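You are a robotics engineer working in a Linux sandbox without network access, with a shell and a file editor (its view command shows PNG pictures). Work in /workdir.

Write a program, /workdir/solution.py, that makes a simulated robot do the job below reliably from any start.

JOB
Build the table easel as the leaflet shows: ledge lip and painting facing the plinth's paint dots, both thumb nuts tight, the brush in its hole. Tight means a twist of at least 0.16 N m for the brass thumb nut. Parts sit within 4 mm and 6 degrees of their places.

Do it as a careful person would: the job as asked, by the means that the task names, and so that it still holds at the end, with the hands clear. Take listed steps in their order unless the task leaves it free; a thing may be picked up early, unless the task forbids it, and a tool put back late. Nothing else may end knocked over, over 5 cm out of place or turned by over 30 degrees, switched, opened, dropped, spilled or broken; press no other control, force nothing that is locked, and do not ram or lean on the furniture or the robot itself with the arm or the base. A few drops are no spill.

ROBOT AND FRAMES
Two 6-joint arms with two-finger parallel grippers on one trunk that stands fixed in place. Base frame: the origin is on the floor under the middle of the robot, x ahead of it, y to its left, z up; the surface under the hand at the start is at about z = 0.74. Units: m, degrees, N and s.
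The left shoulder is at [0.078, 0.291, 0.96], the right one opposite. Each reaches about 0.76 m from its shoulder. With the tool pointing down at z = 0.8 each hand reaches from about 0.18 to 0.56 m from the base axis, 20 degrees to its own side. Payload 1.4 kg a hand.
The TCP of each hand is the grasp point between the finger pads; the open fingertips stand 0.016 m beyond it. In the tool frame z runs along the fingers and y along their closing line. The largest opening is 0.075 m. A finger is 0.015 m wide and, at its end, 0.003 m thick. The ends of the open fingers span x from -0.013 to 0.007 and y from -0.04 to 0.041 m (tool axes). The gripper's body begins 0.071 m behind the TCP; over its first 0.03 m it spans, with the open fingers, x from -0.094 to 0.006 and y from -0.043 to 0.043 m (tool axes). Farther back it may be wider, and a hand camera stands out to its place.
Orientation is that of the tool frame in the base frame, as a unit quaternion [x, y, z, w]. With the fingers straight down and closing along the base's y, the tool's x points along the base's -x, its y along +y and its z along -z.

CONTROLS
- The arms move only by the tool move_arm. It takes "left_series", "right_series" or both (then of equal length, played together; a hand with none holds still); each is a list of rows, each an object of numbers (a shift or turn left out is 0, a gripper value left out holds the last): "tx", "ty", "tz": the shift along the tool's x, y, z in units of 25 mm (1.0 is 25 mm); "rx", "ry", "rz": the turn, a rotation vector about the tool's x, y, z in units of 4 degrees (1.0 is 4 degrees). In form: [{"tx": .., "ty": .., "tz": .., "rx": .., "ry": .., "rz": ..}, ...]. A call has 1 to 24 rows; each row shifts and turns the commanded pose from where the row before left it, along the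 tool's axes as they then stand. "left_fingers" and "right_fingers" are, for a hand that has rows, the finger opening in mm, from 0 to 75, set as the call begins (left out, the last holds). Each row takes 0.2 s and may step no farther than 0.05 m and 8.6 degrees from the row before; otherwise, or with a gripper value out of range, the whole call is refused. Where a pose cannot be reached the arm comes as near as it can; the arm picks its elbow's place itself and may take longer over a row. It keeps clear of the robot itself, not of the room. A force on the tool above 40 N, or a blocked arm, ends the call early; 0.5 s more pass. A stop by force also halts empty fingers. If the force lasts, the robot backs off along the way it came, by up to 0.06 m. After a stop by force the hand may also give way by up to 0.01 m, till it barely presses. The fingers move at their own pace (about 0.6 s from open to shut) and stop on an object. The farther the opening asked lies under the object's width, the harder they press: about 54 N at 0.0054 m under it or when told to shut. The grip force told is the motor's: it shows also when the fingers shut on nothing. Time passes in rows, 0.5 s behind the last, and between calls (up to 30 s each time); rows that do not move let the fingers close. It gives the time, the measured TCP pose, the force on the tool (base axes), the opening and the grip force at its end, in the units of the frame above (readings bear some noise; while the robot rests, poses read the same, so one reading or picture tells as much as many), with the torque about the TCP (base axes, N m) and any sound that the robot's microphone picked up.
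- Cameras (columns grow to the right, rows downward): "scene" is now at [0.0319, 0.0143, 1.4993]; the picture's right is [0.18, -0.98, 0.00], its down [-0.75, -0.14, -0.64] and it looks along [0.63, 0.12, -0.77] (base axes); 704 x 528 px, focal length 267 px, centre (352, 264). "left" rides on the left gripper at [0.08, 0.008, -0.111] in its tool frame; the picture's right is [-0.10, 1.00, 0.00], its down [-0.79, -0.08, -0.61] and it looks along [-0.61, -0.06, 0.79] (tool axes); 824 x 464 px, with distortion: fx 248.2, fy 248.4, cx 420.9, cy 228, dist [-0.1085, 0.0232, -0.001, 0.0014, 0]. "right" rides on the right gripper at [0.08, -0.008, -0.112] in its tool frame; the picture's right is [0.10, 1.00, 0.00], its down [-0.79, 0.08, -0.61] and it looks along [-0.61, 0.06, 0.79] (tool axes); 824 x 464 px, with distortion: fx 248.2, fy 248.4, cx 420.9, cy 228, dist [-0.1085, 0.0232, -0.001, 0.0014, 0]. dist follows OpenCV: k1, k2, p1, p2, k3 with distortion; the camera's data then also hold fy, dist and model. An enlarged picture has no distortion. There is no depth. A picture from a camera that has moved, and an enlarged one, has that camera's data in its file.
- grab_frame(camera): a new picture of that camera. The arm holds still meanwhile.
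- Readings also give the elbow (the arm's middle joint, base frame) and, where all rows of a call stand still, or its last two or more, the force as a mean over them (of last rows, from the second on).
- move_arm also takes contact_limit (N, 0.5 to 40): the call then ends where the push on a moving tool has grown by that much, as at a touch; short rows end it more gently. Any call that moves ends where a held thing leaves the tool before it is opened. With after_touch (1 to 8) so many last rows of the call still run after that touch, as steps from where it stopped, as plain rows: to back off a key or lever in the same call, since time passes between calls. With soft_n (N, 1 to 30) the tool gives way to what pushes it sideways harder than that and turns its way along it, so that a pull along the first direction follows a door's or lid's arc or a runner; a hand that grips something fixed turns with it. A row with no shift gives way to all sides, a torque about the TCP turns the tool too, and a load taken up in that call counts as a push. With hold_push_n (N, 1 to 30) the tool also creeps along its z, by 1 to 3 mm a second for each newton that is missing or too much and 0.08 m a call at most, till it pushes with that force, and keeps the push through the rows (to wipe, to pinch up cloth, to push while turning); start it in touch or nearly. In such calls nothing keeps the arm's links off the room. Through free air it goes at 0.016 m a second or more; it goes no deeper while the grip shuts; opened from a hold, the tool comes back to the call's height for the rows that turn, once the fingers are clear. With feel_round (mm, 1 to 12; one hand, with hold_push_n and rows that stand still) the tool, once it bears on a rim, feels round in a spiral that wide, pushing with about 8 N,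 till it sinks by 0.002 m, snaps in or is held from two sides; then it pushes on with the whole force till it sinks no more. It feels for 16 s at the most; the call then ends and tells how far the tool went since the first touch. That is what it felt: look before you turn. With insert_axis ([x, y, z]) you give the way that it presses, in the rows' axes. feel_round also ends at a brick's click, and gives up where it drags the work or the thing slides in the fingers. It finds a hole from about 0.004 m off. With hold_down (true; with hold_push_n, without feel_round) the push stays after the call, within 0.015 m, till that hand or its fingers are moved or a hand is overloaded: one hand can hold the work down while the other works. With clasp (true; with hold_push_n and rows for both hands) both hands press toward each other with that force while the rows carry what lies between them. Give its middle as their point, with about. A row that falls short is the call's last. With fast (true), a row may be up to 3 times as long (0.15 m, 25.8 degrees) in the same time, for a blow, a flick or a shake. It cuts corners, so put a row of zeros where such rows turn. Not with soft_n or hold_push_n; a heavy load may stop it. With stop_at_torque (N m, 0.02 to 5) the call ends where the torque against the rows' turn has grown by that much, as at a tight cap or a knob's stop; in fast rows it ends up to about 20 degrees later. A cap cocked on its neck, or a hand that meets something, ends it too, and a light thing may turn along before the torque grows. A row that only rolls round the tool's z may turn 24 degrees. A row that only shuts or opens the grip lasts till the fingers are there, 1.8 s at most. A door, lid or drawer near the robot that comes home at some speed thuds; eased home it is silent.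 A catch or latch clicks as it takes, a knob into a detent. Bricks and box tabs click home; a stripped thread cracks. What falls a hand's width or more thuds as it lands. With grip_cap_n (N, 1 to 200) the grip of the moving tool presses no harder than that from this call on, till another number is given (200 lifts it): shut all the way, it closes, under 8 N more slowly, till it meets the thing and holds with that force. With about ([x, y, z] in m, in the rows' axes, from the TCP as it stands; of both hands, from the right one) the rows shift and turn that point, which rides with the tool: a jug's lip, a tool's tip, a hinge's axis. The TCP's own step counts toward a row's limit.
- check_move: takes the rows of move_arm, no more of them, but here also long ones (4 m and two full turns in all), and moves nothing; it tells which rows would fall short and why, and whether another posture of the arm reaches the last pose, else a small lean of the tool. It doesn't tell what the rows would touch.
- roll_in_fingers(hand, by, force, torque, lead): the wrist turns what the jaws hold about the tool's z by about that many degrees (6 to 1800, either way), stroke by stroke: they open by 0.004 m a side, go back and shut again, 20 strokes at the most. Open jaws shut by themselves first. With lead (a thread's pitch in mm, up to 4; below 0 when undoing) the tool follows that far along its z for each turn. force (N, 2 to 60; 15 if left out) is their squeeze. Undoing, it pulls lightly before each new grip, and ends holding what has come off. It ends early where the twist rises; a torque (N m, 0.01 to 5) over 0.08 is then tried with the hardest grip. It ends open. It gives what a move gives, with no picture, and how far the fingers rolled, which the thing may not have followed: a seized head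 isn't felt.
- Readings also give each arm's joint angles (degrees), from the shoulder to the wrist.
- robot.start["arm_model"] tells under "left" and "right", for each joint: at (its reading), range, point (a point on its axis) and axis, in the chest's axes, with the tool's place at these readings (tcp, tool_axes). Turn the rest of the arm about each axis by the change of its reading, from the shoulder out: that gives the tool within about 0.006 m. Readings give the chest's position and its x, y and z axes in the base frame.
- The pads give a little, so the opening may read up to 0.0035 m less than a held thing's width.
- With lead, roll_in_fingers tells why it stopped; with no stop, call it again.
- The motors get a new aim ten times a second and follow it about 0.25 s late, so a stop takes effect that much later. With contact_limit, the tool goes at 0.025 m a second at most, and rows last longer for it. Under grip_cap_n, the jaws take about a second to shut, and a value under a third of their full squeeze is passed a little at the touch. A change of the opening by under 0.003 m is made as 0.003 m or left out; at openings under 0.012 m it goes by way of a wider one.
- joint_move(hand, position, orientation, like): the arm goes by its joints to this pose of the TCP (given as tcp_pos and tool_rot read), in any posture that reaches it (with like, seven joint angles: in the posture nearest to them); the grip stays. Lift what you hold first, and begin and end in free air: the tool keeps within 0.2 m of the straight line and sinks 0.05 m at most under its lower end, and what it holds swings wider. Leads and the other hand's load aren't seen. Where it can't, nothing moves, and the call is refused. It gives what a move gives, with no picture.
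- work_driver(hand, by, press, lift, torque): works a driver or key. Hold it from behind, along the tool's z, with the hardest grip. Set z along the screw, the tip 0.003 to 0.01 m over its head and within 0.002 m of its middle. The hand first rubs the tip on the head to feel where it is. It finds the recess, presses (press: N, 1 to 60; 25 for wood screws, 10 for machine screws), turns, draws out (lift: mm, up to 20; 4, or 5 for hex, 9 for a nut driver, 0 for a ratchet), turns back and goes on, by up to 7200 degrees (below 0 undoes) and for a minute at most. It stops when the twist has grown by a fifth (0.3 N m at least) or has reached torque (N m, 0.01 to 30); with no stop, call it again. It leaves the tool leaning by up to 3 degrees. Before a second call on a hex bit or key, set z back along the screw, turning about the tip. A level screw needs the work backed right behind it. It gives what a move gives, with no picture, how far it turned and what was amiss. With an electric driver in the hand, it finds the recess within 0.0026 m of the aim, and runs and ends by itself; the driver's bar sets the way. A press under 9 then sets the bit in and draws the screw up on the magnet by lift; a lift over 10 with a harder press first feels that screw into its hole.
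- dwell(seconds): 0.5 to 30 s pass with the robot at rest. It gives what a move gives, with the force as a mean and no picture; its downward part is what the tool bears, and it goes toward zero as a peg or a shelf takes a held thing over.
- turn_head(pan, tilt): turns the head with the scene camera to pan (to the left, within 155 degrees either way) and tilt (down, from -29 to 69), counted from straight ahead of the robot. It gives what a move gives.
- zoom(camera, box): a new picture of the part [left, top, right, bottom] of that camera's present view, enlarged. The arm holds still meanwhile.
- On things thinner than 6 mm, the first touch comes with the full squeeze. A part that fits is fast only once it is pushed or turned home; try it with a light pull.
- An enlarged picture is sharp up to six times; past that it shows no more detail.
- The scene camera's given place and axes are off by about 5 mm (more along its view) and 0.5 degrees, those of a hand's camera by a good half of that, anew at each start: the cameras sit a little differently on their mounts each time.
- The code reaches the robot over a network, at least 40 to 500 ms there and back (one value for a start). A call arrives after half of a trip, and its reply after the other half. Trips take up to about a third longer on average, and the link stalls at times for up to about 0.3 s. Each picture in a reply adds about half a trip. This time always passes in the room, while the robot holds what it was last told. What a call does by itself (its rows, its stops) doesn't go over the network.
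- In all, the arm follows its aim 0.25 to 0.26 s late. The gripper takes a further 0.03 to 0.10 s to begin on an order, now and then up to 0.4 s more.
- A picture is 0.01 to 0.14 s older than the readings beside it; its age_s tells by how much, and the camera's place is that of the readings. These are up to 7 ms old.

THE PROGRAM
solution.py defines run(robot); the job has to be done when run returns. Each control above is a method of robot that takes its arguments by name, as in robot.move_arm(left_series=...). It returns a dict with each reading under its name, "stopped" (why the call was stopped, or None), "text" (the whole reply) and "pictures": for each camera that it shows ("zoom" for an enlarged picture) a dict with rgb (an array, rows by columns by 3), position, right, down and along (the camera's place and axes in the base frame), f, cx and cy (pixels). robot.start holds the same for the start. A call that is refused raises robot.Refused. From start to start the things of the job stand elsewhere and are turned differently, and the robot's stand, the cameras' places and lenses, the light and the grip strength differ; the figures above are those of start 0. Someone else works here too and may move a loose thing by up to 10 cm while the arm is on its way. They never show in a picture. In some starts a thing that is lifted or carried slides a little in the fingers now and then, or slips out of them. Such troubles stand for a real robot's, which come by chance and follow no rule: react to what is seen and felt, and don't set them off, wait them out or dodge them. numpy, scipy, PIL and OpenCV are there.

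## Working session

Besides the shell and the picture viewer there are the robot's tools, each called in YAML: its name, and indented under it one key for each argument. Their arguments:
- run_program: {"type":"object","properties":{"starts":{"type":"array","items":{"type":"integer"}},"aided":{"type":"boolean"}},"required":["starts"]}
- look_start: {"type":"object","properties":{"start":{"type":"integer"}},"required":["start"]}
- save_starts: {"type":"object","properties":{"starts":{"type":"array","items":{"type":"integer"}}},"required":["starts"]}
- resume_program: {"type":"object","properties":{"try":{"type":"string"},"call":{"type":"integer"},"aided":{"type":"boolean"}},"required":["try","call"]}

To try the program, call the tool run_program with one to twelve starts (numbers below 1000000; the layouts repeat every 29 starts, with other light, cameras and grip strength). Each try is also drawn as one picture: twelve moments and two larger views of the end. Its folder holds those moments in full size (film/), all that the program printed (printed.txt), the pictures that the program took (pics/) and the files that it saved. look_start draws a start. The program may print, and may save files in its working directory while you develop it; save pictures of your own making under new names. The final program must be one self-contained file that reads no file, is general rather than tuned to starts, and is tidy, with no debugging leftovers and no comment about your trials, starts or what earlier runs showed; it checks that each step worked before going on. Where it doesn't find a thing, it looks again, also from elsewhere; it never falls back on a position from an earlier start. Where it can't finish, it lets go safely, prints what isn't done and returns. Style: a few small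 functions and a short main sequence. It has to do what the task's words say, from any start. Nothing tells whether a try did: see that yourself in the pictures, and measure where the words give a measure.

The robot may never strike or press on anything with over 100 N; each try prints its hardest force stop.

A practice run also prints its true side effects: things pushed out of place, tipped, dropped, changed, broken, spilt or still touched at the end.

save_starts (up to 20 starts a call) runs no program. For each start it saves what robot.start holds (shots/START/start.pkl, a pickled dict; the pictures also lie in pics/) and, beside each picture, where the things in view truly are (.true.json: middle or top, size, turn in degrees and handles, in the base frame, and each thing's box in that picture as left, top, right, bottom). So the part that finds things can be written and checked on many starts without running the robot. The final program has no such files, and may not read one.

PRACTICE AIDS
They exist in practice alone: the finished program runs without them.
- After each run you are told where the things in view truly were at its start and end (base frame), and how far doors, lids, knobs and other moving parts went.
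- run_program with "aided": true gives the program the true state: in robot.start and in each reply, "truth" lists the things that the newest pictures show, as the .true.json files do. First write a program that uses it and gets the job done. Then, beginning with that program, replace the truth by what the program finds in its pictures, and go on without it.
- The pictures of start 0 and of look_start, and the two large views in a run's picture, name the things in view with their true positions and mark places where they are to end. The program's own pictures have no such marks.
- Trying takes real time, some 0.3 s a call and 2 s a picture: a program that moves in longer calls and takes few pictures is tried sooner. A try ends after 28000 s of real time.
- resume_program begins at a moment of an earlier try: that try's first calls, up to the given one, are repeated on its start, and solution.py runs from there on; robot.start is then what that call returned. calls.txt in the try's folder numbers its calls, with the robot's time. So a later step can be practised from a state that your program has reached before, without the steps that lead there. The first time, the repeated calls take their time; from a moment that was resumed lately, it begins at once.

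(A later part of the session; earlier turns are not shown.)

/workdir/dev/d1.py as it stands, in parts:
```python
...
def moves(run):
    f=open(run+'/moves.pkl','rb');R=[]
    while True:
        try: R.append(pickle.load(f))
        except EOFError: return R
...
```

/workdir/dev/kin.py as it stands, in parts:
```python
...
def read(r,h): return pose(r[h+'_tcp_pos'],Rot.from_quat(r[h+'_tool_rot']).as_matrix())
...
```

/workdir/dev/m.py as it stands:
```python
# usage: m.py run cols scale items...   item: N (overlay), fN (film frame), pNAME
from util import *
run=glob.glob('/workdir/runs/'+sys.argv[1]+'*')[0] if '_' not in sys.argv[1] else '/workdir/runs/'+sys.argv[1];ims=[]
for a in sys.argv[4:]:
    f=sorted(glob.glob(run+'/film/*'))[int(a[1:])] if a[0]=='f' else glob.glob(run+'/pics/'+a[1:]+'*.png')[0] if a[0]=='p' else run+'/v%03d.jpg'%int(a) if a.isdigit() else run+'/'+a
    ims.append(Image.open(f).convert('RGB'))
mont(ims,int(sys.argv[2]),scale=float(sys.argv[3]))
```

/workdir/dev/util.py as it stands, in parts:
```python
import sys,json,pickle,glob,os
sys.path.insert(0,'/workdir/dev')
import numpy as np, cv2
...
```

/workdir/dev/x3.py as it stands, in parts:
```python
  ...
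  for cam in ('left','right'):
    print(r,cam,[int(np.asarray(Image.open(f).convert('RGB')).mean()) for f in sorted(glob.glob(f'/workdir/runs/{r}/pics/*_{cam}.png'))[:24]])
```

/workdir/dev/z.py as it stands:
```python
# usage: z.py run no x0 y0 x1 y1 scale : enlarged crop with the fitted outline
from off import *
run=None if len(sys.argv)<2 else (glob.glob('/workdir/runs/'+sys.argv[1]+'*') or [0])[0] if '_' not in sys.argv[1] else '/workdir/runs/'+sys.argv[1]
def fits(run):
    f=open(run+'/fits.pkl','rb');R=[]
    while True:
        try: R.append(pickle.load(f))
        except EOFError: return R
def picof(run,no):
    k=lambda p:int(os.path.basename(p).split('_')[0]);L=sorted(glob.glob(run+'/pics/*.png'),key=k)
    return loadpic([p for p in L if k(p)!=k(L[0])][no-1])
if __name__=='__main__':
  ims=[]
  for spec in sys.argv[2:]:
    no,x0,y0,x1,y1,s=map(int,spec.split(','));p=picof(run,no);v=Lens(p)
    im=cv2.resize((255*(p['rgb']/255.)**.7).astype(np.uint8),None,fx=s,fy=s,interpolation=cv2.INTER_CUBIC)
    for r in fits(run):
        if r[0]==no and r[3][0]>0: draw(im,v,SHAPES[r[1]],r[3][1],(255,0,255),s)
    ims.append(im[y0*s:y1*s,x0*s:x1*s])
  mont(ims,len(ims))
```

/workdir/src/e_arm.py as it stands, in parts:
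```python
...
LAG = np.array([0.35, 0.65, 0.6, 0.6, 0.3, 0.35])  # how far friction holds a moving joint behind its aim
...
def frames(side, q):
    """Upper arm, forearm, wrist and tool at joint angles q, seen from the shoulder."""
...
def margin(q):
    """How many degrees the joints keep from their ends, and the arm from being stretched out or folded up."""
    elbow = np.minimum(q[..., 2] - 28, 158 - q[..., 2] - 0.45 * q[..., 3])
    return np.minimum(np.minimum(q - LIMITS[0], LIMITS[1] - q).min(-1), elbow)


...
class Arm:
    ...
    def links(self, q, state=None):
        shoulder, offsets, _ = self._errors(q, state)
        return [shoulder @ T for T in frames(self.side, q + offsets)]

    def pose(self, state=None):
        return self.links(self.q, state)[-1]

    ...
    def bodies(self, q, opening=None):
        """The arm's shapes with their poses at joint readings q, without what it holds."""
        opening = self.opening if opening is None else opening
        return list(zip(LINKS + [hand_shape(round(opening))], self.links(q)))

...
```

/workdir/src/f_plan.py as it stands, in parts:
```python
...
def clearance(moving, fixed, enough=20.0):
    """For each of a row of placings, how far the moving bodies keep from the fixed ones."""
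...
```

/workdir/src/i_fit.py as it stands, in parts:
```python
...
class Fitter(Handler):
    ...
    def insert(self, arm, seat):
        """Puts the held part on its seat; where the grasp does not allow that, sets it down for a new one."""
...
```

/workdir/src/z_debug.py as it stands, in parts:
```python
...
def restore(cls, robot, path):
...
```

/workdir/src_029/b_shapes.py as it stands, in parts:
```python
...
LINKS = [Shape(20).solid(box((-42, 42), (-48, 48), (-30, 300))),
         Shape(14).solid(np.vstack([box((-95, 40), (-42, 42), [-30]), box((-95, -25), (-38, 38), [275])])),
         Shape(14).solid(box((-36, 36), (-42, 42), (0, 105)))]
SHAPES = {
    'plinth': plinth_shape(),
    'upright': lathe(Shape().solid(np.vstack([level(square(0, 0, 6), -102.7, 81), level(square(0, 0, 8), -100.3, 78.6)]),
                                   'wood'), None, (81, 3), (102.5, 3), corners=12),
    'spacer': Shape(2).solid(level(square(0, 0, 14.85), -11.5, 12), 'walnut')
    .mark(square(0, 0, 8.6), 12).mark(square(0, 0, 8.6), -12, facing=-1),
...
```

View /tmp/m.png

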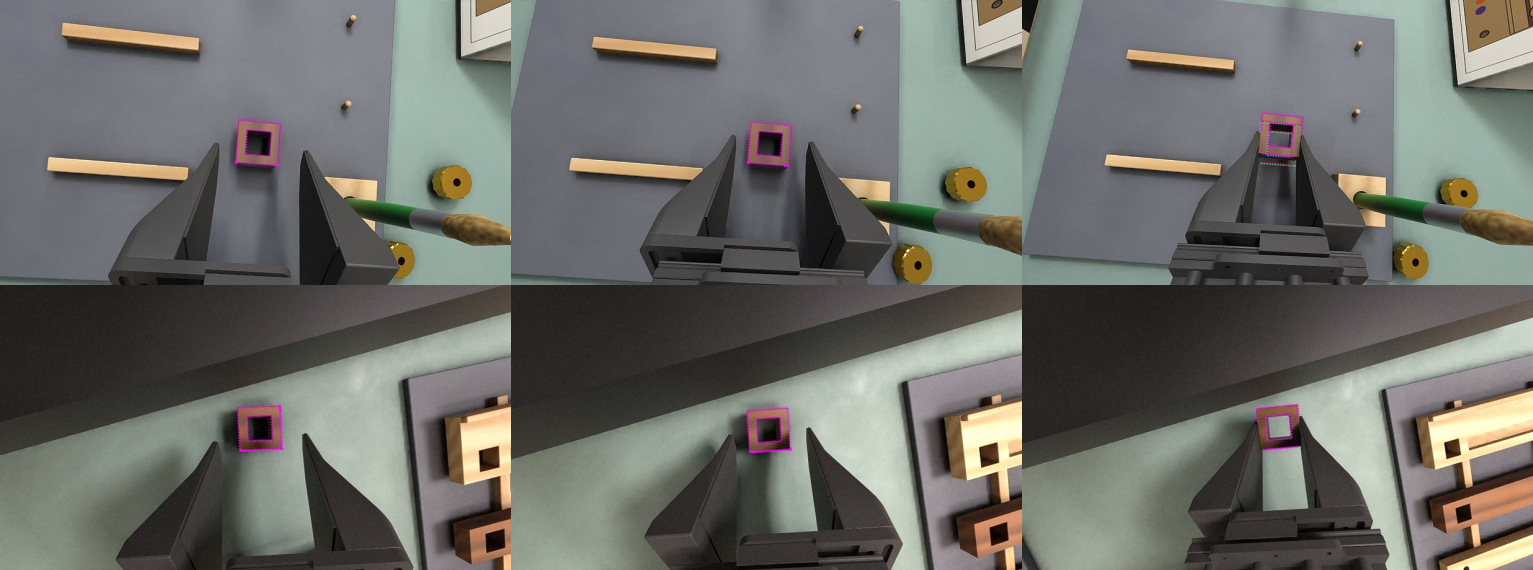

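```bash
cd /workdir/dev && cat d1.py | head -30; cat > st.py <<'E'
# helpers: load src + restore a state offline
import sys,os,glob,pickle
sys.path.insert(0,'/workdir/dev')
os.chdir('/tmp')
exec(''.join(open(f).read() for f in sorted(glob.glob('/workdir/src/*.py'))))
def moves(run):
    out=[];f=open('/workdir/runs/'+run+'/moves.pkl','rb')
    try:
        while 1: out.append(pickle.load(f))
    except EOFError: return out
def fits(run):
    out=[];f=open('/workdir/runs/'+run+'/fits.pkl','rb')
    try:
        while 1: out.append(pickle.load(f))
    except EOFError: return out
def state(run,n): return restore(Builder,None,'/workdir/runs/%s/s%d.state'%(run,n))
def name(shape): return next((k for k,v in SHAPES.items() if v is shape),'link%d'%LINKS.index(shape) if shape in LINKS else 'hand')
E
cat > t1.py <<'E'
from st import *
b=state('033_start19',7);arm=b.arms[1];arm.opening=50
for m in moves('033_start19'):
    if 211<=m['call']<=221 and m['arm']=='right':
        q=m['q'][None];print(m['call'],m['by'][-2:],m['ft'],m['droop'],arm.links(m['q'])[-1][:3,3],[(name(s),name(o),round(float(g),1)) for o,T in b.bodies(arm) for s,P in arm.bodies(q) for g in clearance([(s,P)],[(o,T)]) if g<12])
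print([(t.kind,t.pose()[:3,3]) for t in b.things if t.kind in('brush','upright board')])
E
export OMP_NUM_THREADS=1 OPENBLAS_NUM_THREADS=1; python3 t1.py; python3 d2.py 033_start15 033_start33 033_start35
```

```text
from z import *
def moves(run):
    f=open(run+'/moves.pkl','rb');R=[]
    while True:
        try: R.append(pickle.load(f))
        except EOFError: return R
if __name__=='__main__':
  for run in sys.argv[1:]:
    M=moves('../runs/'+run)
    for name in ('left','right'):
        R=[m for m in M if m['arm']==name and not m['stop'] and m['force']==0 and len(m['path'])>1 and ('go' in m['by'] or 'settle' in m['by'])]
        E=np.array([m['q']-m['aim'] for m in R]);Q=np.array([m['q'] for m in R]);D=np.array([np.tanh((m['path'][-1]-m['path'][-2])/0.08) for m in R]);X=np.array([m['x'] for m in R])
        print(run,name,len(R),'x',X[-1,:18].round(1))
        for j in range(6):
            A=np.c_[D[:,j],np.ones(len(R)),weight_on_joints(Q)[:,j]];c=np.linalg.lstsq(A,E[:,j],rcond=None)[0];r=E[:,j]-A@c
            print(j,'std %.2f'%E[:,j].std(),c,'res %.2f med %.2f'%(r.std(),np.median(abs(r))),'corr with elbow %.2f t %.2f'%(np.corrcoef(r,1/(Q[:,2]-10))[0,1],np.corrcoef(r,[m['t'] for m in R])[0,1]))
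211 ['line', 'follow'] [-2.0, 0.4, 1.3] [2.6 1.4 3.8 0.7 -0.4 -0.2] [405.9 -288.9 789.4] [('hand', 'brush', 4.4), ('hand', 'spacer', 7.8), ('hand', 'upright board', 7.0)]
213 ['line', 'follow'] [-2.0, -2.7, 7.0] [2.6 1.4 3.8 0.7 -0.4 -0.2] [405.3 -283.9 778.0] [('hand', 'brush', 3.2), ('hand', 'spacer', 8.2), ('hand', 'room', 11.6), ('hand', 'upright board', 3.9)]
214 ['_s', 'settle'] [-2.9, -0.4, 6.4] [2.6 1.4 3.8 0.7 -0.4 -0.2] [407.4 -284.5 776.5] [('hand', 'brush', 1.6), ('hand', 'spacer', 6.0), ('hand', 'room', 11.2), ('hand', 'upright board', 2.8)]
215 ['_s', 'settle'] [-5.4, -0.5, 9.2] [0.1 3.2 -1.6 0.6 0.4 -0.1] [407.5 -284.5 776.2] [('hand', 'brush', 1.5), ('hand', 'spacer', 6.0), ('hand', 'room', 10.8), ('hand', 'upright board', 2.7)]
216 ['_s', 'settle'] [-4.7, -1.3, 11.3] [-2.5 5.0 -6.8 0.5 1.0 0.1] [408.2 -284.7 776.3] [('hand', 'brush', 0.9), ('hand', 'spacer', 5.3), ('hand', 'room', 10.5), ('hand', 'upright board', 2.1)]
217 ['_s', 'settle'] [-6.5, -1.9, 13.3] [-5.5 7.0 -12.0 0.4 1.5 0.3] [408.4 -284.6 775.4] [('hand', 'brush', 1.1), ('hand', 'spacer', 5.0), ('hand', 'room', 10.2), ('hand', 'upright board', 1.7)]
218 ['_s', 'settle'] [-3.7, -2.7, 14.9] [-8.6 8.9 -12.0 0.3 1.5 0.6] [407.4 -283.4 775.1] [('hand', 'brush', 2.0), ('hand', 'spacer', 6.0), ('hand', 'room', 10.2), ('hand', 'upright board', 2.4)]
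220 ['line', 'follow'] [0.3, -0.8, -1.0] [-11.1 10.0 -12.0 0.2 1.5 0.8] [397.9 -273.4 794.6] [('hand', 'brush', 9.6), ('hand', 'spacer', 9.3), ('hand', 'upright board', 9.8)]
[('brush', array([475.5, -318.6, 815.3])), ('upright board', array([475.5, -317.5, 740.0]))]
```

View /tmp/m.png

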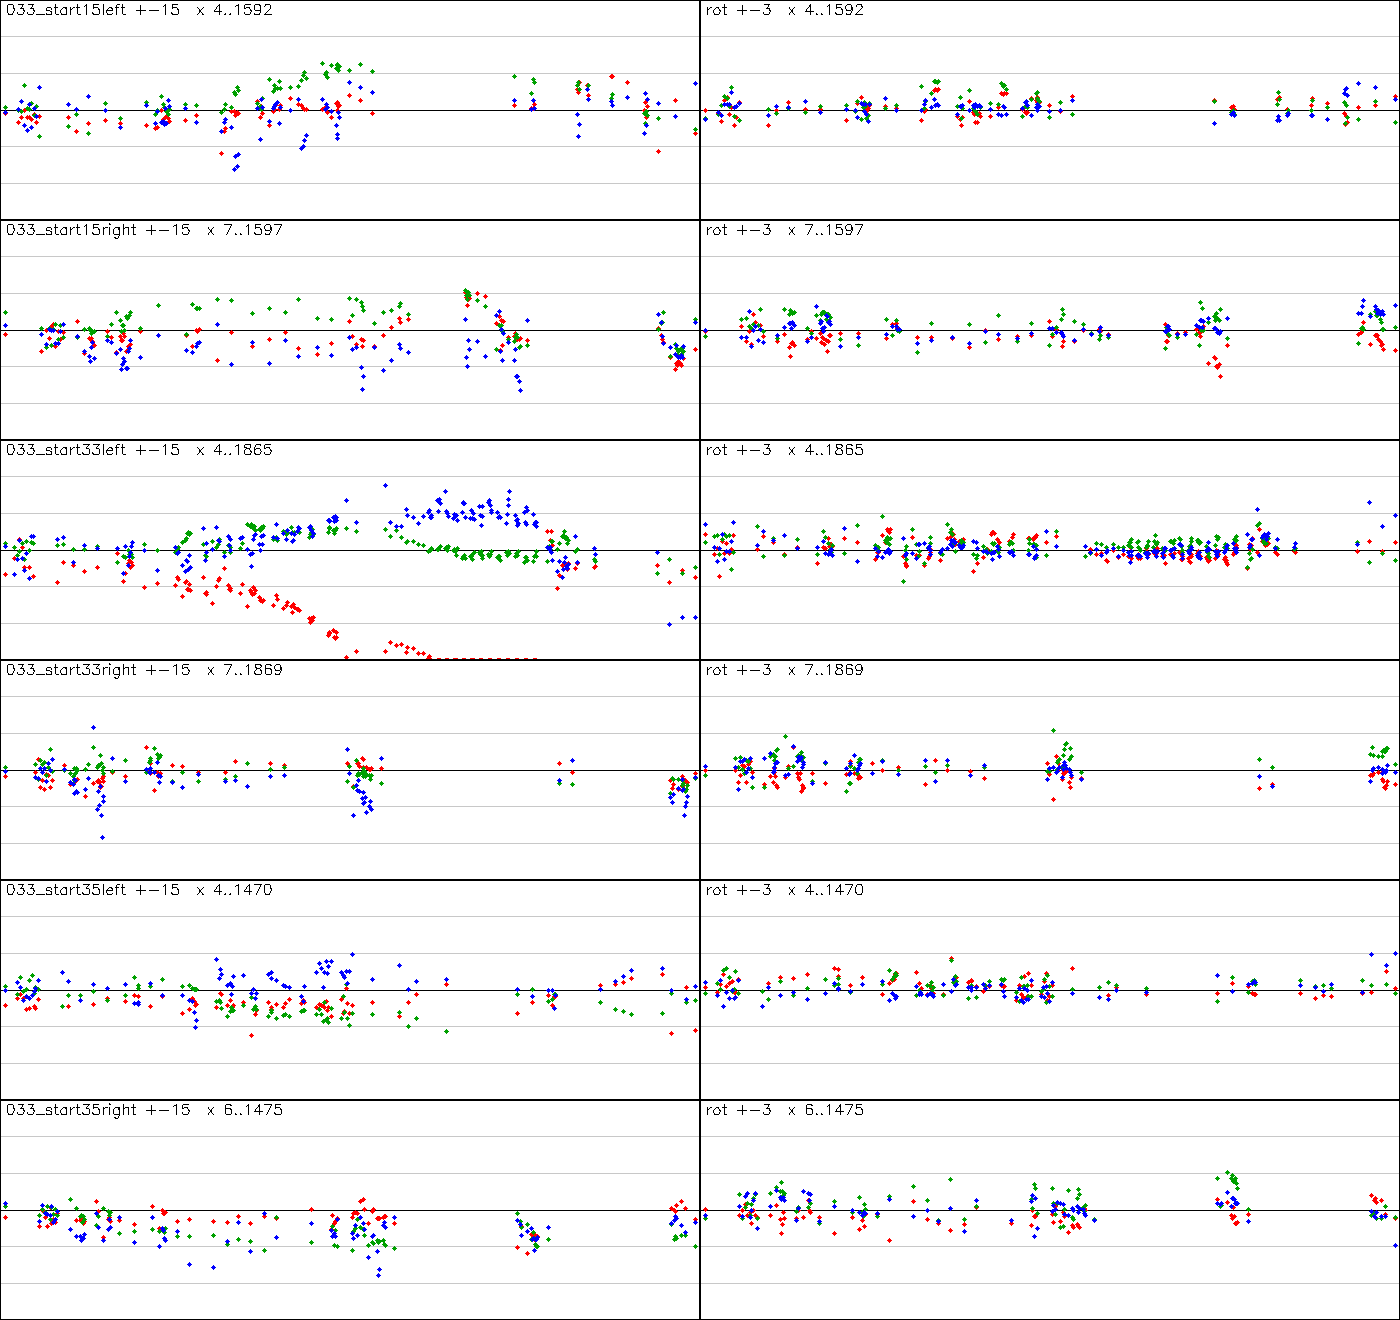

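```bash
cd /workdir/dev && cat > t2.py <<'E'
from st import *
run,nm,a,b=sys.argv[1],sys.argv[2],int(sys.argv[3]),int(sys.argv[4]);side=1 if nm=='right' else -1
for m in moves(run):
    if m['arm']==nm and a<=m['t']<=b:
        D=np.tanh((m['path'][-1]-m['path'][-2])/0.08) if len(m['path'])>1 else 0
        Tq=frames(side,m['q']+LAG*D)[-1];Ta=frames(side,m['aim'])[-1]
        print(m['call'],int(m['t']),[x for x in m['by'] if x[0]!='_' and x!='follow'][-1],m['held'] or '',(Tq-Ta)[:3,3],'%.0f'%m['q'][2],'%.0f'%margin(m['aim']))
E
python3 t2.py 033_start33 left 640 1010 | cut -c1-70 | awk 'NR%2{printf "%-62s",$0;next}1'
```

```text
375 641 line  [-7.9 0.2 0.3] 113 31                           377 643 line  [-3.3 1.1 1.3] 113 33
378 645 settle  [-4.8 0.9 1.6] 113 32                         380 648 line clamp bar [-7.3 -0.1 0.6] 111 31
384 658 go clamp bar [-7.7 3.5 0.0] 80 9                      390 665 settle clamp bar [-5.5 3.2 -0.6] 82 12
391 667 settle clamp bar [-5.8 3.5 -2.2] 82 12                392 669 line clamp bar [-5.9 3.0 -0.5] 86 17
393 671 settle clamp bar [-6.1 3.1 -0.5] 87 18                397 674 settle clamp bar [-5.1 3.1 1.5] 86 18
398 676 settle clamp bar [-6.0 3.2 2.0] 87 18                 402 679 settle clamp bar [-5.5 2.7 2.1] 87 18
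406 683 press clamp bar [-3.3 -0.2 4.8] 89 21                 407 686 press clamp bar [-3.9 -0.2 6.1] 89 20
411 689 line clamp bar [-8.4 3.2 -0.3] 87 16                  412 691 settle clamp bar [-6.5 2.8 0.7] 88 18
413 693 settle clamp bar [-6.9 2.7 -0.1] 88 18                414 695 settle clamp bar [-6.9 3.0 1.9] 87 18
418 698 settle clamp bar [-7.0 3.0 0.7] 87 18                 422 701 settle clamp bar [-6.9 3.2 1.9] 86 18
426 704 press clamp bar [-6.7 3.1 1.1] 89 21                  433 709 press clamp bar [-7.6 3.5 0.9] 92 24
434 710 press clamp bar [-7.4 3.3 1.0] 92 24                  435 712 press clamp bar [-7.0 2.8 3.6] 94 28
439 714 relax clamp bar [-7.2 3.9 1.2] 94 27                  441 718 withdraw  [-7.0 4.1 1.2] 86 15
447 729 go  [-7.6 1.5 1.7] 95 17                              449 731 line  [-7.5 2.2 2.6] 95 16
451 733 line  [-5.6 1.8 3.3] 95 16                            452 735 settle  [-6.2 1.6 3.4] 95 16
453 737 settle  [-6.8 1.3 1.5] 95 16                          455 740 line rail [-9.4 1.9 -0.1] 94 16
459 755 go rail [-8.0 2.5 2.2] 89 13                          464 762 line rail [-7.6 2.1 0.3] 91 14
465 764 settle rail [-7.5 2.1 1.4] 92 15                      466 766 settle rail [-7.2 2.4 2.7] 92 15
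469 768 press rail [-1.9 2.0 9.4] 94 18                       470 772 press rail [-3.3 1.4 12.2] 94 18
473 774 line rail [-9.1 3.7 1.3] 91 13                        474 776 settle rail [-7.7 3.0 2.2] 92 15
477 779 settle rail [-8.5 2.4 1.1] 92 16                      478 781 settle rail [-7.4 2.2 1.2] 92 16
481 784 settle rail [-7.9 2.4 2.1] 92 16                      484 786 press rail [-2.0 0.5 10.1] 94 19
485 790 press rail [-2.7 0.9 13.2] 95 19                      488 793 settle rail [-8.1 2.6 2.5] 92 16
491 795 settle rail [-8.1 2.5 3.0] 92 16                      494 798 settle rail [-8.2 2.3 2.9] 92 16
497 800 press rail [-10.1 2.3 3.4] 91 14                      498 803 press rail [-3.2 0.5 10.6] 93 19
499 804 press rail [-9.7 1.2 1.3] 92 14                       500 806 press rail [-3.4 -0.5 10.9] 94 19
501 808 press rail [-9.3 1.5 2.3] 92 15                       502 810 press rail [-3.1 -0.7 10.7] 94 19
503 811 press rail [-9.8 1.8 3.3] 92 15                       504 813 press rail [-3.4 -0.4 10.9] 94 19
505 815 press rail [-9.3 1.2 7.0] 92 15                       506 817 press rail [-3.8 -0.3 11.2] 94 19
507 821 press rail [-4.3 -1.7 13.5] 95 19                     510 823 line rail [-9.9 2.5 3.3] 92 15
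511 825 settle rail [-9.4 1.8 3.0] 93 17                      512 827 settle rail [-9.9 2.2 3.2] 93 17
513 829 settle rail [-9.3 2.5 2.6] 93 17                      516 832 settle rail [-9.6 2.7 1.9] 94 17
519 835 settle rail [-9.2 2.1 2.2] 93 17                      522 837 press rail [-11.0 2.2 5.5] 92 15
523 839 press rail [-4.7 0.8 10.6] 94 19                      524 841 press rail [-10.0 1.5 4.3] 92 15
525 843 press rail [-4.2 0.0 10.7] 94 19                      526 844 press rail [-11.0 1.5 1.5] 93 15
527 847 press rail [-4.7 0.1 10.0] 95 19                      528 848 press rail [-11.0 1.4 2.4] 94 15
529 850 press rail [-6.4 -1.0 11.0] 96 20                     530 852 press rail [-10.4 2.3 3.3] 94 16
531 854 press rail [-5.8 -0.1 11.0] 96 20                     532 855 press rail [-11.2 2.3 2.7] 94 16
533 858 press rail [-5.3 0.4 11.0] 96 20                      534 859 press rail [-10.5 2.7 6.0] 94 16
535 862 press rail [-6.6 -0.0 11.0] 96 20                     536 863 press rail [-12.0 2.0 4.0] 93 16
537 865 press rail [-7.6 -0.2 11.2] 95 20                     538 867 press rail [-12.7 0.7 6.4] 93 15
539 869 press rail [-8.6 -0.8 11.3] 95 20                     540 873 press rail [-7.4 -0.9 14.8] 96 20
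543 875 settle rail [-11.6 2.4 4.0] 94 18                     544 877 settle rail [-11.4 3.0 4.1] 94 18
545 879 settle rail [-11.3 2.9 3.9] 94 18                     548 882 press rail [-5.5 0.9 12.7] 95 21
549 886 press rail [-7.7 -0.1 15.4] 96 21                     552 889 settle rail [-11.0 2.6 4.4] 93 18
555 891 settle rail [-11.9 2.3 3.9] 94 18                     556 893 settle rail [-12.0 2.6 4.5] 94 18
559 896 settle rail [-11.2 2.9 4.5] 94 18                     560 898 settle rail [-12.0 2.9 4.0] 94 18
563 901 press rail [-13.3 3.2 4.6] 92 16                      564 903 press rail [-7.4 0.8 13.1] 94 20
565 904 press rail [-13.4 1.5 4.6] 93 16                      566 907 press rail [-12.2 1.5 4.1] 95 20
569 910 press rail [-11.6 3.2 4.2] 99 24                      570 911 press rail [-10.5 2.8 8.0] 99 25
571 912 relax rail [-11.9 2.8 4.4] 99 24                      573 916 withdraw  [-13.4 3.4 4.0] 91 12
576 923 go  [-14.6 3.0 6.8] 119 22                            591 952 go  [-13.8 2.5 3.7] 86 23
```

```bash
cd /workdir && for s in 14 15 16 17 2 7 33 30 35; do echo -n "$s: "; grep -h "STEP\|END" runs/033_start$s/log.txt | sed 's/\[[0-9]* \([0-9]*\)s\].*/\1/' | awk 'NR>1{printf "%4d ",$1-p}{p=$1}'; echo; done; awk '/STEP 11/,/STEP 12/' runs/033_start33/log.txt | grep -v "obs plinth.*OK\|choose" | cut -c1-130 | sed -n '6,62p'
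```

```text
14:    7   77   60   94   66   84   96   68   98   74  208  121  377  374   75   11 
15:    7   75   61   25   60   79  104   79   83   74   75   66  344  370   83   12 
16:    7   65   50   21   56   62   94   60   66   69   68  307  352  315   64   11 
17:    6   68   57    0   51   66  178   72   64   51   67   88  321  302   68    9 
2:    7   77   59   26  123   79  116   85  108   80   93  103  383  454   77   13 
7:    6   62   48   57   44   64   76   64   65  104   70  383  316  401   59    9 
33:    7   74   55   24   53   73   88   78   71  101   94  198  542  332   70    9 
30:    7   67   55   59   64   70  105  138   81   74   69   89  351  359   68   12 
35:    6   69   44   21   45   55   68   61   76   53   56   99  435  329   48   10 
[456 741s] PICKED rail left w 23.0 [-0.1 4.1 7.2]
[460 755s]   obs rail left v193 OK 0.76 [0.2 -0.9 -1.7 -1.0 -0.1 -0.2] -> [384.7 142.2 971.5]
[461 760s]   watch right True [127.8 50.0 1081.1]
[463 760s]   obs upright left v194 FAIL 0.00 [0.0 0.0 -0.0 -0.0 0.0 -0.0] -> [387.9 57.2 849.0]
[463 760s]   obs upright right v195 OK 0.83 [-1.8 -0.0 -2.4 0.8 -0.4 -0.0] -> [386.3 56.6 848.6]
[463 760s]   obs upright left v194 FAIL 0.00 [-0.0 0.0 -0.0 -0.0 0.0 -0.0] -> [386.8 227.3 849.0]
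[463 760s]   obs upright right v195 OK 0.84 [-1.2 -1.9 -1.6 0.8 0.0 -0.1] -> [386.1 225.6 848.7]
[463 760s]   obs rail left v194 OK 0.75 [0.1 -0.3 -1.0 -0.1 -0.1 -0.1] -> [384.7 142.3 971.0]
[463 760s]   obs rail right v195 OK 0.95 [1.7 -0.8 0.3 0.8 -0.1 -0.4] -> [384.9 141.8 971.5]
[463 760s]   inspect rail 2 [0.0 1.9 40.5] [0.2 0.2 -0.3]
[466 766s]   settle 2 [0.1 0.3 1.1] [0.0 -0.2 0.0] droop [7.1 -2.2 -2.2 0.0 0.1 0.0]
[468 766s]   obs upright left v196 FAIL 0.00 [-0.0 0.0 0.0 0.0 0.0 -0.0] -> [386.6 57.1 848.8]
[468 766s]   obs upright right v197 OK 0.76 [-0.1 -0.1 -0.7 0.1 0.0 -0.0] -> [386.3 57.0 848.7]
[468 766s]   obs upright left v196 FAIL 0.00 [0.0 0.0 -0.0 -0.0 0.0 0.0] -> [385.4 226.1 848.6]
[468 766s]   obs upright right v197 OK 0.85 [-0.2 -0.6 -0.5 -0.0 0.2 -0.1] -> [385.3 225.8 848.6]
[468 766s]   obs rail left v196 OK 0.87 [0.1 -0.3 -0.4 -0.2 0.1 -0.0] -> [383.9 139.7 963.6]
[468 766s]   obs rail right v197 OK 0.91 [1.0 1.2 -0.4 -0.1 0.2 -0.2] -> [384.1 140.1 963.6]
[468 766s]   inspect rail 2 [-0.3 0.7 32.6] [0.1 -0.0 0.1]
[469 769s]   press [18] {} -> [5.5 0.0 26.2] [-0.3 -1.7 0.1] [2.0, 0.2, 4.4]
[470 772s]   press [18.0 1.0 3.0] {} -> [3.9 0.9 25.6] [0.2 -1.6 0.2] [0.8, -0.1, 4.0]
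[472 772s]   obs upright left v198 FAIL 0.00 [-0.0 0.0 0.0 -0.0 0.0 0.0] -> [386.2 56.9 848.7]
[472 772s]   obs upright right v199 OK 0.83 [0.7 -0.1 -0.9 0.1 0.4 0.0] -> [386.3 56.8 848.7]
[472 772s]   obs upright left v198 FAIL 0.00 [-0.0 -0.0 -0.0 0.0 -0.0 0.0] -> [385.2 225.7 848.6]
[472 772s]   obs upright right v199 OK 0.90 [1.0 -0.9 -0.0 0.3 1.0 -0.1] -> [386.1 225.0 848.6]
[472 772s]   obs rail left v198 OK 0.75 [0.1 0.2 -0.7 0.4 0.1 0.0] -> [386.9 139.8 956.5]
[472 772s]   obs rail right v199 OK 0.89 [-0.2 -0.5 0.1 0.6 -0.1 -0.4] -> [386.8 139.4 956.6]
[472 772s]   inspect rail 2 [1.6 0.9 25.6] [1.1 -1.6 0.8]
[474 776s]   settle 1 [-0.5 0.7 -0.1] [-0.1 -0.5 0.0] droop [7.4 -2.6 -2.2 -0.2 0.0 0.0]
[476 776s]   obs upright left v200 FAIL 0.00 [-0.0 -0.0 -0.0 -0.0 -0.0 -0.0] -> [386.2 56.9 848.7]
[476 776s]   obs upright right v201 OK 0.88 [0.7 -0.5 -0.9 0.0 0.4 -0.1] -> [386.3 56.6 848.6]
[476 776s]   obs upright left v200 FAIL 0.00 [0.0 -0.0 -0.0 -0.0 -0.0 -0.0] -> [386.2 225.1 848.6]
[476 776s]   obs upright right v201 OK 0.90 [-0.7 0.0 -0.6 -0.5 -0.3 -0.1] -> [385.4 225.4 848.6]
[476 776s]   obs rail left v200 OK 0.80 [0.0 0.0 -0.6 -0.3 0.0 0.1] -> [383.6 138.6 962.2]
[476 776s]   obs rail right v201 OK 0.95 [0.4 -0.4 -0.6 -0.0 0.1 -0.3] -> [383.6 138.3 961.9]
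[476 776s]   inspect rail 2 [-1.1 -0.7 30.9] [0.4 0.1 -0.8]
[478 781s]   settle 2 [0.5 -0.1 -0.1] [-0.0 -0.1 -0.1] droop [7.7 -2.3 -1.3 -0.4 -0.1 0.1]
[480 781s]   obs upright left v202 FAIL 0.00 [-0.0 0.0 0.0 0.0 0.0 -0.0] -> [386.3 56.8 848.6]
[480 781s]   obs upright right v203 OK 0.80 [0.6 -0.4 -0.7 -0.0 0.0 -0.0] -> [386.2 56.6 848.6]
[480 781s]   obs upright left v202 FAIL 0.00 [0.0 0.0 0.0 -0.0 0.0 0.0] -> [385.4 225.6 848.6]
[480 781s]   obs upright right v203 OK 0.88 [0.0 -0.4 -0.6 -0.2 0.2 -0.1] -> [385.2 225.4 848.6]
[480 781s]   obs rail left v202 OK 0.80 [-0.1 0.0 -0.7 -0.5 -0.0 0.1] -> [383.9 138.4 962.2]
[480 781s]   obs rail right v203 OK 0.92 [0.3 -0.7 -0.4 -0.0 0.1 -0.3] -> [383.9 138.1 962.0]
[480 781s]   inspect rail 2 [-0.6 -0.9 31.0] [0.0 0.1 -0.0]
[481 784s]   settle 1 [-0.3 0.2 0.9] [-0.0 -0.0 -0.0] droop [7.8 -2.4 -1.8 -0.4 -0.1 0.1]
[483 784s]   obs upright left v204 FAIL 0.00 [-0.0 0.0 0.0 0.0 -0.0 -0.0] -> [386.2 56.8 848.6]
[483 784s]   obs upright right v205 OK 0.81 [0.5 -0.4 -0.7 -0.0 0.2 0.1] -> [386.3 56.6 848.6]
[483 784s]   obs upright left v204 FAIL 0.00 [-0.0 -0.0 0.0 0.0 -0.0 -0.0] -> [385.2 225.6 848.6]
[483 784s]   obs upright right v205 OK 0.86 [0.0 -0.6 -0.4 -0.1 0.2 -0.1] -> [385.2 225.3 848.6]
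[483 784s]   obs rail left v204 OK 0.80 [0.0 0.1 -0.5 -0.2 -0.0 0.0] -> [382.7 138.7 962.8]
[483 784s]   obs rail right v205 OK 0.93 [0.5 -0.2 -0.1 -0.1 0.1 -0.2] -> [382.7 138.6 962.8]
[483 784s]   inspect rail 2 [-1.6 -0.4 31.8] [-0.1 0.0 -0.1]
[484 787s]   press [18] {} -> [5.9 -2.2 27.4] [-0.7 -1.8 -0.0] [2.3, 0.1, 6.7]
[485 790s]   press [18.0 1.0 3.0] {} -> [5.0 -0.0 27.4] [-0.7 -2.2 0.2] [1.8, -0.8, 4.8]
[487 790s]   obs upright left v206 FAIL 0.00 [-0.0 0.0 0.0 0.0 -0.0 -0.0] -> [386.2 56.8 848.6]
[487 790s]   obs upright right v207 OK 0.85 [0.7 -0.1 -0.7 -0.1 0.3 -0.1] -> [386.3 56.8 848.6]
[487 790s]   obs upright left v206 FAIL 0.00 [0.0 0.0 0.0 0.0 -0.0 -0.0] -> [385.1 225.4 848.6]
[487 790s]   obs upright right v207 OK 0.85 [1.7 -1.1 -0.2 0.1 1.3 0.2] -> [386.6 224.5 848.6]
```

```bash
cd /workdir && python3 dev/m.py 033_start33 2 0.9 202 203 206 207; for s in 33 16 7; do echo == $s; awk '/STEP 11/,/STEP 12/' runs/033_start$s/log.txt | grep "press\|watch\|TROUBLE\|SEATED\|PICKED" | sed 's/ {} ->//; s/\[[^]]*\]$//' | cut -c1-80 | awk '/\[33|\[36/{next}1' | head -48 | awk 'NR%2{printf "%-72s",$0;next}1'; done
```

```text
== 33
[456 741s] PICKED rail left w 23.0                                      [461 760s]   watch right True 
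[469 769s]   press [18] [5.5 0.0 26.2] [-0.3 -1.7 0.1]                  [470 772s]   press [18.0 1.0 3.0] [3.9 0.9 25.6] [0.2 -1.6 0.2] 
[484 787s]   press [18] [5.9 -2.2 27.4] [-0.7 -1.8 -0.0]                [485 790s]   press [18.0 1.0 3.0] [5.0 -0.0 27.4] [-0.7 -2.2 0.2] 
[498 803s]   press [18] [5.1 -2.0 27.0] [-0.7 -1.6 -0.0]                [500 807s]   press [18] [4.8 -2.9 27.2] [-1.0 -1.5 0.0] 
[502 810s]   press [18] [5.0 -3.1 27.0] [-1.2 -1.5 0.1]                 [504 814s]   press [18] [4.7 -2.9 27.1] [-1.2 -1.5 0.1] 
[506 818s]   press [18] [4.1 -2.7 27.5] [-1.3 -1.4 0.1]                 [507 821s]   press [18.0 1.0 3.9] [3.7 -2.7 26.7] [-1.3 -1.6 0.4] 
[523 840s]   press [18] [4.7 -1.5 27.6] [-0.7 -1.7 -0.0]                [525 844s]   press [18] [4.9 -2.4 27.3] [-0.7 -1.3 -0.0] 
[527 847s]   press [18] [4.7 -2.3 27.0] [-1.0 -1.5 0.0]                 [529 851s]   press [18] [2.5 -3.5 27.5] [-1.5 -1.0 -0.0] 
[531 854s]   press [18] [3.1 -2.4 27.7] [-1.5 -1.1 0.0]                 [533 858s]   press [18] [3.8 -1.9 27.8] [-1.5 -1.5 0.2] 
[535 862s]   press [18] [2.4 -2.2 27.7] [-1.5 -1.2 0.2]                 [537 866s]   press [18] [1.5 -2.7 27.8] [-1.5 -1.0 -0.0] 
[539 870s]   press [18] [0.3 -3.2 27.8] [-1.5 -1.0 -0.1]                [540 873s]   press [18.0 1.0 4.6] [1.5 -1.8 28.1] [-1.5 -1.4 0.1] 
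[548 883s]   press [18] [5.7 -2.2 28.0] [-0.9 -1.9 -0.1]                [549 886s]   press [18.0 1.0 3.0] [3.1 -1.7 27.2] [-0.8 -1.7 0.1] 
[564 903s]   press [18] [4.3 -2.2 27.9] [-1.0 -1.6 -0.1]                [566 907s]   press [18] [-0.6 -1.6 18.0] [-0.6 0.2 -0.1] 
[569 910s]   press [3.1 0.0 0.0] [0.2 0.3 3.0] [-0.0 -0.1 0.1]          [570 912s]   press [-2.0 0.0 0.0] [1.3 -0.0 1.9] [-0.2 -0.4 0.1] 
[575 916s] SEATED rail [23.3 -5.4 166.4]                                == 16
[423 644s] PICKED rail left w 23.1                                      [428 656s]   watch right True 
[447 672s]   press [18] [0.6 0.5 24.5] [0.4 0.7 0.1]                    [448 676s]   press [18.0 1.0 3.0] [3.0 -0.2 23.3] [0.7 0.7 0.1] 
[459 686s]   press [18] [3.2 -3.2 23.4] [0.9 0.9 -0.1]                  [460 690s]   press [18.0 1.0 3.0] [1.7 -2.2 23.3] [0.9 0.5 -0.2] 
[472 702s]   press [18] [2.9 -4.2 23.3] [1.0 0.9 -0.1]                  [474 706s]   press [18] [2.9 -4.1 23.0] [1.1 0.9 -0.1] 
[476 710s]   press [18] [1.3 0.5 24.3] [0.2 0.7 0.1]                    [478 714s]   press [18] [3.2 -2.9 23.8] [1.1 1.1 -0.2] 
[480 717s]   press [18] [2.4 -2.0 23.9] [0.9 1.0 0.1]                   [481 721s]   press [18.0 1.0 3.9] [2.4 -1.9 23.2] [1.1 1.0 -0.2] 
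[491 731s]   press [18] [0.7 0.4 24.4] [0.1 0.8 -0.1]                   [493 735s]   press [18] [2.0 -0.1 24.7] [0.2 0.9 0.0] 
[495 738s]   press [18] [3.3 -3.1 23.8] [0.8 1.0 -0.1]                  [497 742s]   press [18] [4.6 -2.4 24.0] [0.8 0.9 -0.0] 
[499 746s]   press [18] [3.2 1.4 24.6] [0.2 1.0 -0.0]                   [501 750s]   press [18] [2.3 2.2 24.6] [0.2 0.9 0.3] 
[503 754s]   press [18] [2.1 2.3 24.8] [0.2 1.1 0.3]                    [505 757s]   press [18] [2.8 1.5 25.1] [0.3 0.9 0.2] 
[507 761s]   press [18] [1.7 1.0 25.1] [0.3 1.0 -0.1]                   [508 764s]   press [18.0 1.0 4.6] [4.0 2.8 24.6] [0.2 1.2 0.1] 
[528 784s]   press [18] [3.3 -3.1 22.5] [0.9 0.8 0.0]                   [529 788s]   press [18.0 1.0 3.0] [2.5 -2.0 22.2] [0.9 0.6 0.1] 
[540 800s]   press [18] [1.4 0.7 24.2] [0.1 1.0 -0.1]                   [542 804s]   press [18] [3.0 -3.6 23.4] [0.9 1.1 -0.1] 
[544 808s]   press [18] [4.2 -3.9 23.1] [1.5 1.3 -0.1]                  [546 812s]   press [18] [3.1 0.7 25.1] [0.4 1.2 -0.0] 
[548 816s]   press [18] [4.0 -1.6 23.0] [1.0 1.3 0.0]                   [550 820s]   press [18] [3.2 -1.3 23.3] [1.0 1.2 -0.1] 
[552 824s]   press [18] [3.5 -2.1 23.8] [1.0 1.0 0.0]                   [553 827s]   press [18.0 1.0 4.2] [3.0 -1.9 22.8] [1.3 0.9 -0.2] 
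[556 827s] TROUBLE the rail does not go in                              [579 875s] PICKED rail left w 22.8 
[583 884s]   watch right True                                           [601 898s]   press [18] [1.1 -0.6 24.9] [-0.3 -0.7 -0.1] 
[602 902s]   press [18.0 1.0 3.0] [1.2 1.3 24.6] [-0.4 -0.5 0.0]        [619 914s]   press [18] [1.1 0.0 23.0] [-0.4 -0.6 -0.0] 
[620 918s]   press [18.0 1.0 3.0] [0.7 2.6 18.2] [0.4 0.2 0.2]          [624 921s]   press [3.4 0.0 0.0] [0.7 1.2 1.0] [0.5 -0.1 0.3] 
[630 925s] SEATED rail [23.7 -0.1 165.1]                                == 7
[429 670s] TROUBLE the rail was not where it had been                   [444 696s] PICKED rail left w 22.7 
[449 708s]   watch right True                                           [471 730s]   press [18] [1.4 -0.8 24.8] [0.1 0.7 0.0] 
[472 733s]   press [18.0 1.0 3.0] [1.6 0.3 24.9] [0.2 0.9 0.2]          [481 740s]   press [18] [3.8 -3.2 24.0] [1.0 1.1 -0.0] 
[482 743s]   press [18.0 1.0 3.0] [2.9 -2.2 23.8] [1.2 0.8 0.2]         [496 754s]   press [18] [3.3 -3.2 23.9] [1.0 1.3 -0.1] 
[498 758s]   press [18] [0.9 0.4 24.6] [0.2 1.0 0.0]                    [500 762s]   press [18] [3.3 0.8 25.0] [0.2 1.3 0.1] 
[502 765s]   press [18] [2.8 0.0 24.9] [0.2 1.3 0.1]                    [504 769s]   press [18] [2.5 0.0 24.6] [0.2 1.0 0.0] 
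[505 772s]   press [18.0 1.0 3.9] [1.3 1.6 24.9] [0.2 1.3 0.1]          [515 781s]   press [18] [0.3 0.4 24.7] [0.2 0.7 0.0] 
[517 784s]   press [18] [3.3 -4.4 22.5] [1.4 1.2 -0.0]                  [519 788s]   press [18] [1.5 0.9 24.3] [0.2 0.8 0.2] 
[521 792s]   press [18] [2.4 1.0 24.4] [0.2 0.9 0.2]                    [523 796s]   press [18] [2.7 1.8 24.8] [0.3 1.0 0.3] 
[525 799s]   press [18] [2.7 1.2 24.4] [0.2 1.1 0.3]                    [527 803s]   press [18] [2.0 0.9 24.4] [0.2 0.7 0.2] 
[529 807s]   press [18] [1.8 1.7 24.5] [0.2 1.1 0.2]                    [531 810s]   press [18] [0.6 1.4 24.9] [0.3 1.0 0.2] 
[532 814s]   press [18.0 1.0 4.6] [1.8 1.9 24.5] [0.3 1.1 0.1]          [549 832s]   press [18] [4.1 -3.9 23.4] [1.3 1.0 0.1] 
[550 835s]   press [18.0 1.0 3.0] [1.8 -3.2 23.2] [1.1 0.7 0.2]         [569 851s]   press [18] [1.3 0.1 24.4] [0.2 0.7 0.0] 
[571 854s]   press [18] [2.1 -1.6 24.9] [0.3 0.9 -0.1]                  [573 858s]   press [18] [2.3 -0.4 24.6] [0.3 0.9 -0.1] 
[575 862s]   press [18] [1.9 0.3 24.3] [0.2 0.7 -0.1]                   [577 866s]   press [18] [3.3 0.0 24.7] [0.3 1.2 0.1] 
[579 869s]   press [18] [2.7 0.4 24.6] [0.4 1.2 -0.0]                   [581 873s]   press [18] [2.2 -0.3 24.2] [0.3 1.0 -0.0] 
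[582 876s]   press [18.0 1.0 4.2] [2.7 0.6 24.7] [0.3 1.3 -0.1]         [585 876s] TROUBLE the rail does not go in 
[605 911s] PICKED rail left w 24.5                                      [610 923s]   watch right True 
[621 934s]   press [18] [2.3 -1.0 24.0] [0.4 0.9 -0.0]                  [622 937s]   press [18.0 1.0 3.0] [1.5 0.8 19.1] [0.1 0.4 -0.1] 
[626 940s]   press [4.0 0.0 0.0] [7.1 -0.4 16.5] [0.6 2.3 -0.2]         [627 943s]   press [8.5 2.0 2.0] [5.9 -0.9 16.7] [0.4 1.6 -0.0] 
[628 946s]   press [8.7 4.0 2.0] [6.0 -0.9 16.8] [0.3 1.7 -0.2]         [629 950s]   press [8.8 6.0 2.0] [6.2 0.2 15.9] [0.1 1.7 -0.2] 
[629 950s] TROUBLE the rail binds                                       [649 984s] PICKED rail left w 22.7 
[653 992s]   watch right True                                           [672 1009s]   press [18] [2.5 -1.9 21.5] [0.6 0.7 0.1] 
[673 1012s]   press [18.0 1.0 3.0] [2.4 -0.6 21.2] [0.8 0.4 0.2]        [683 1021s]   press [18] [2.2 -1.5 22.2] [0.6 0.7 0.0] 
```

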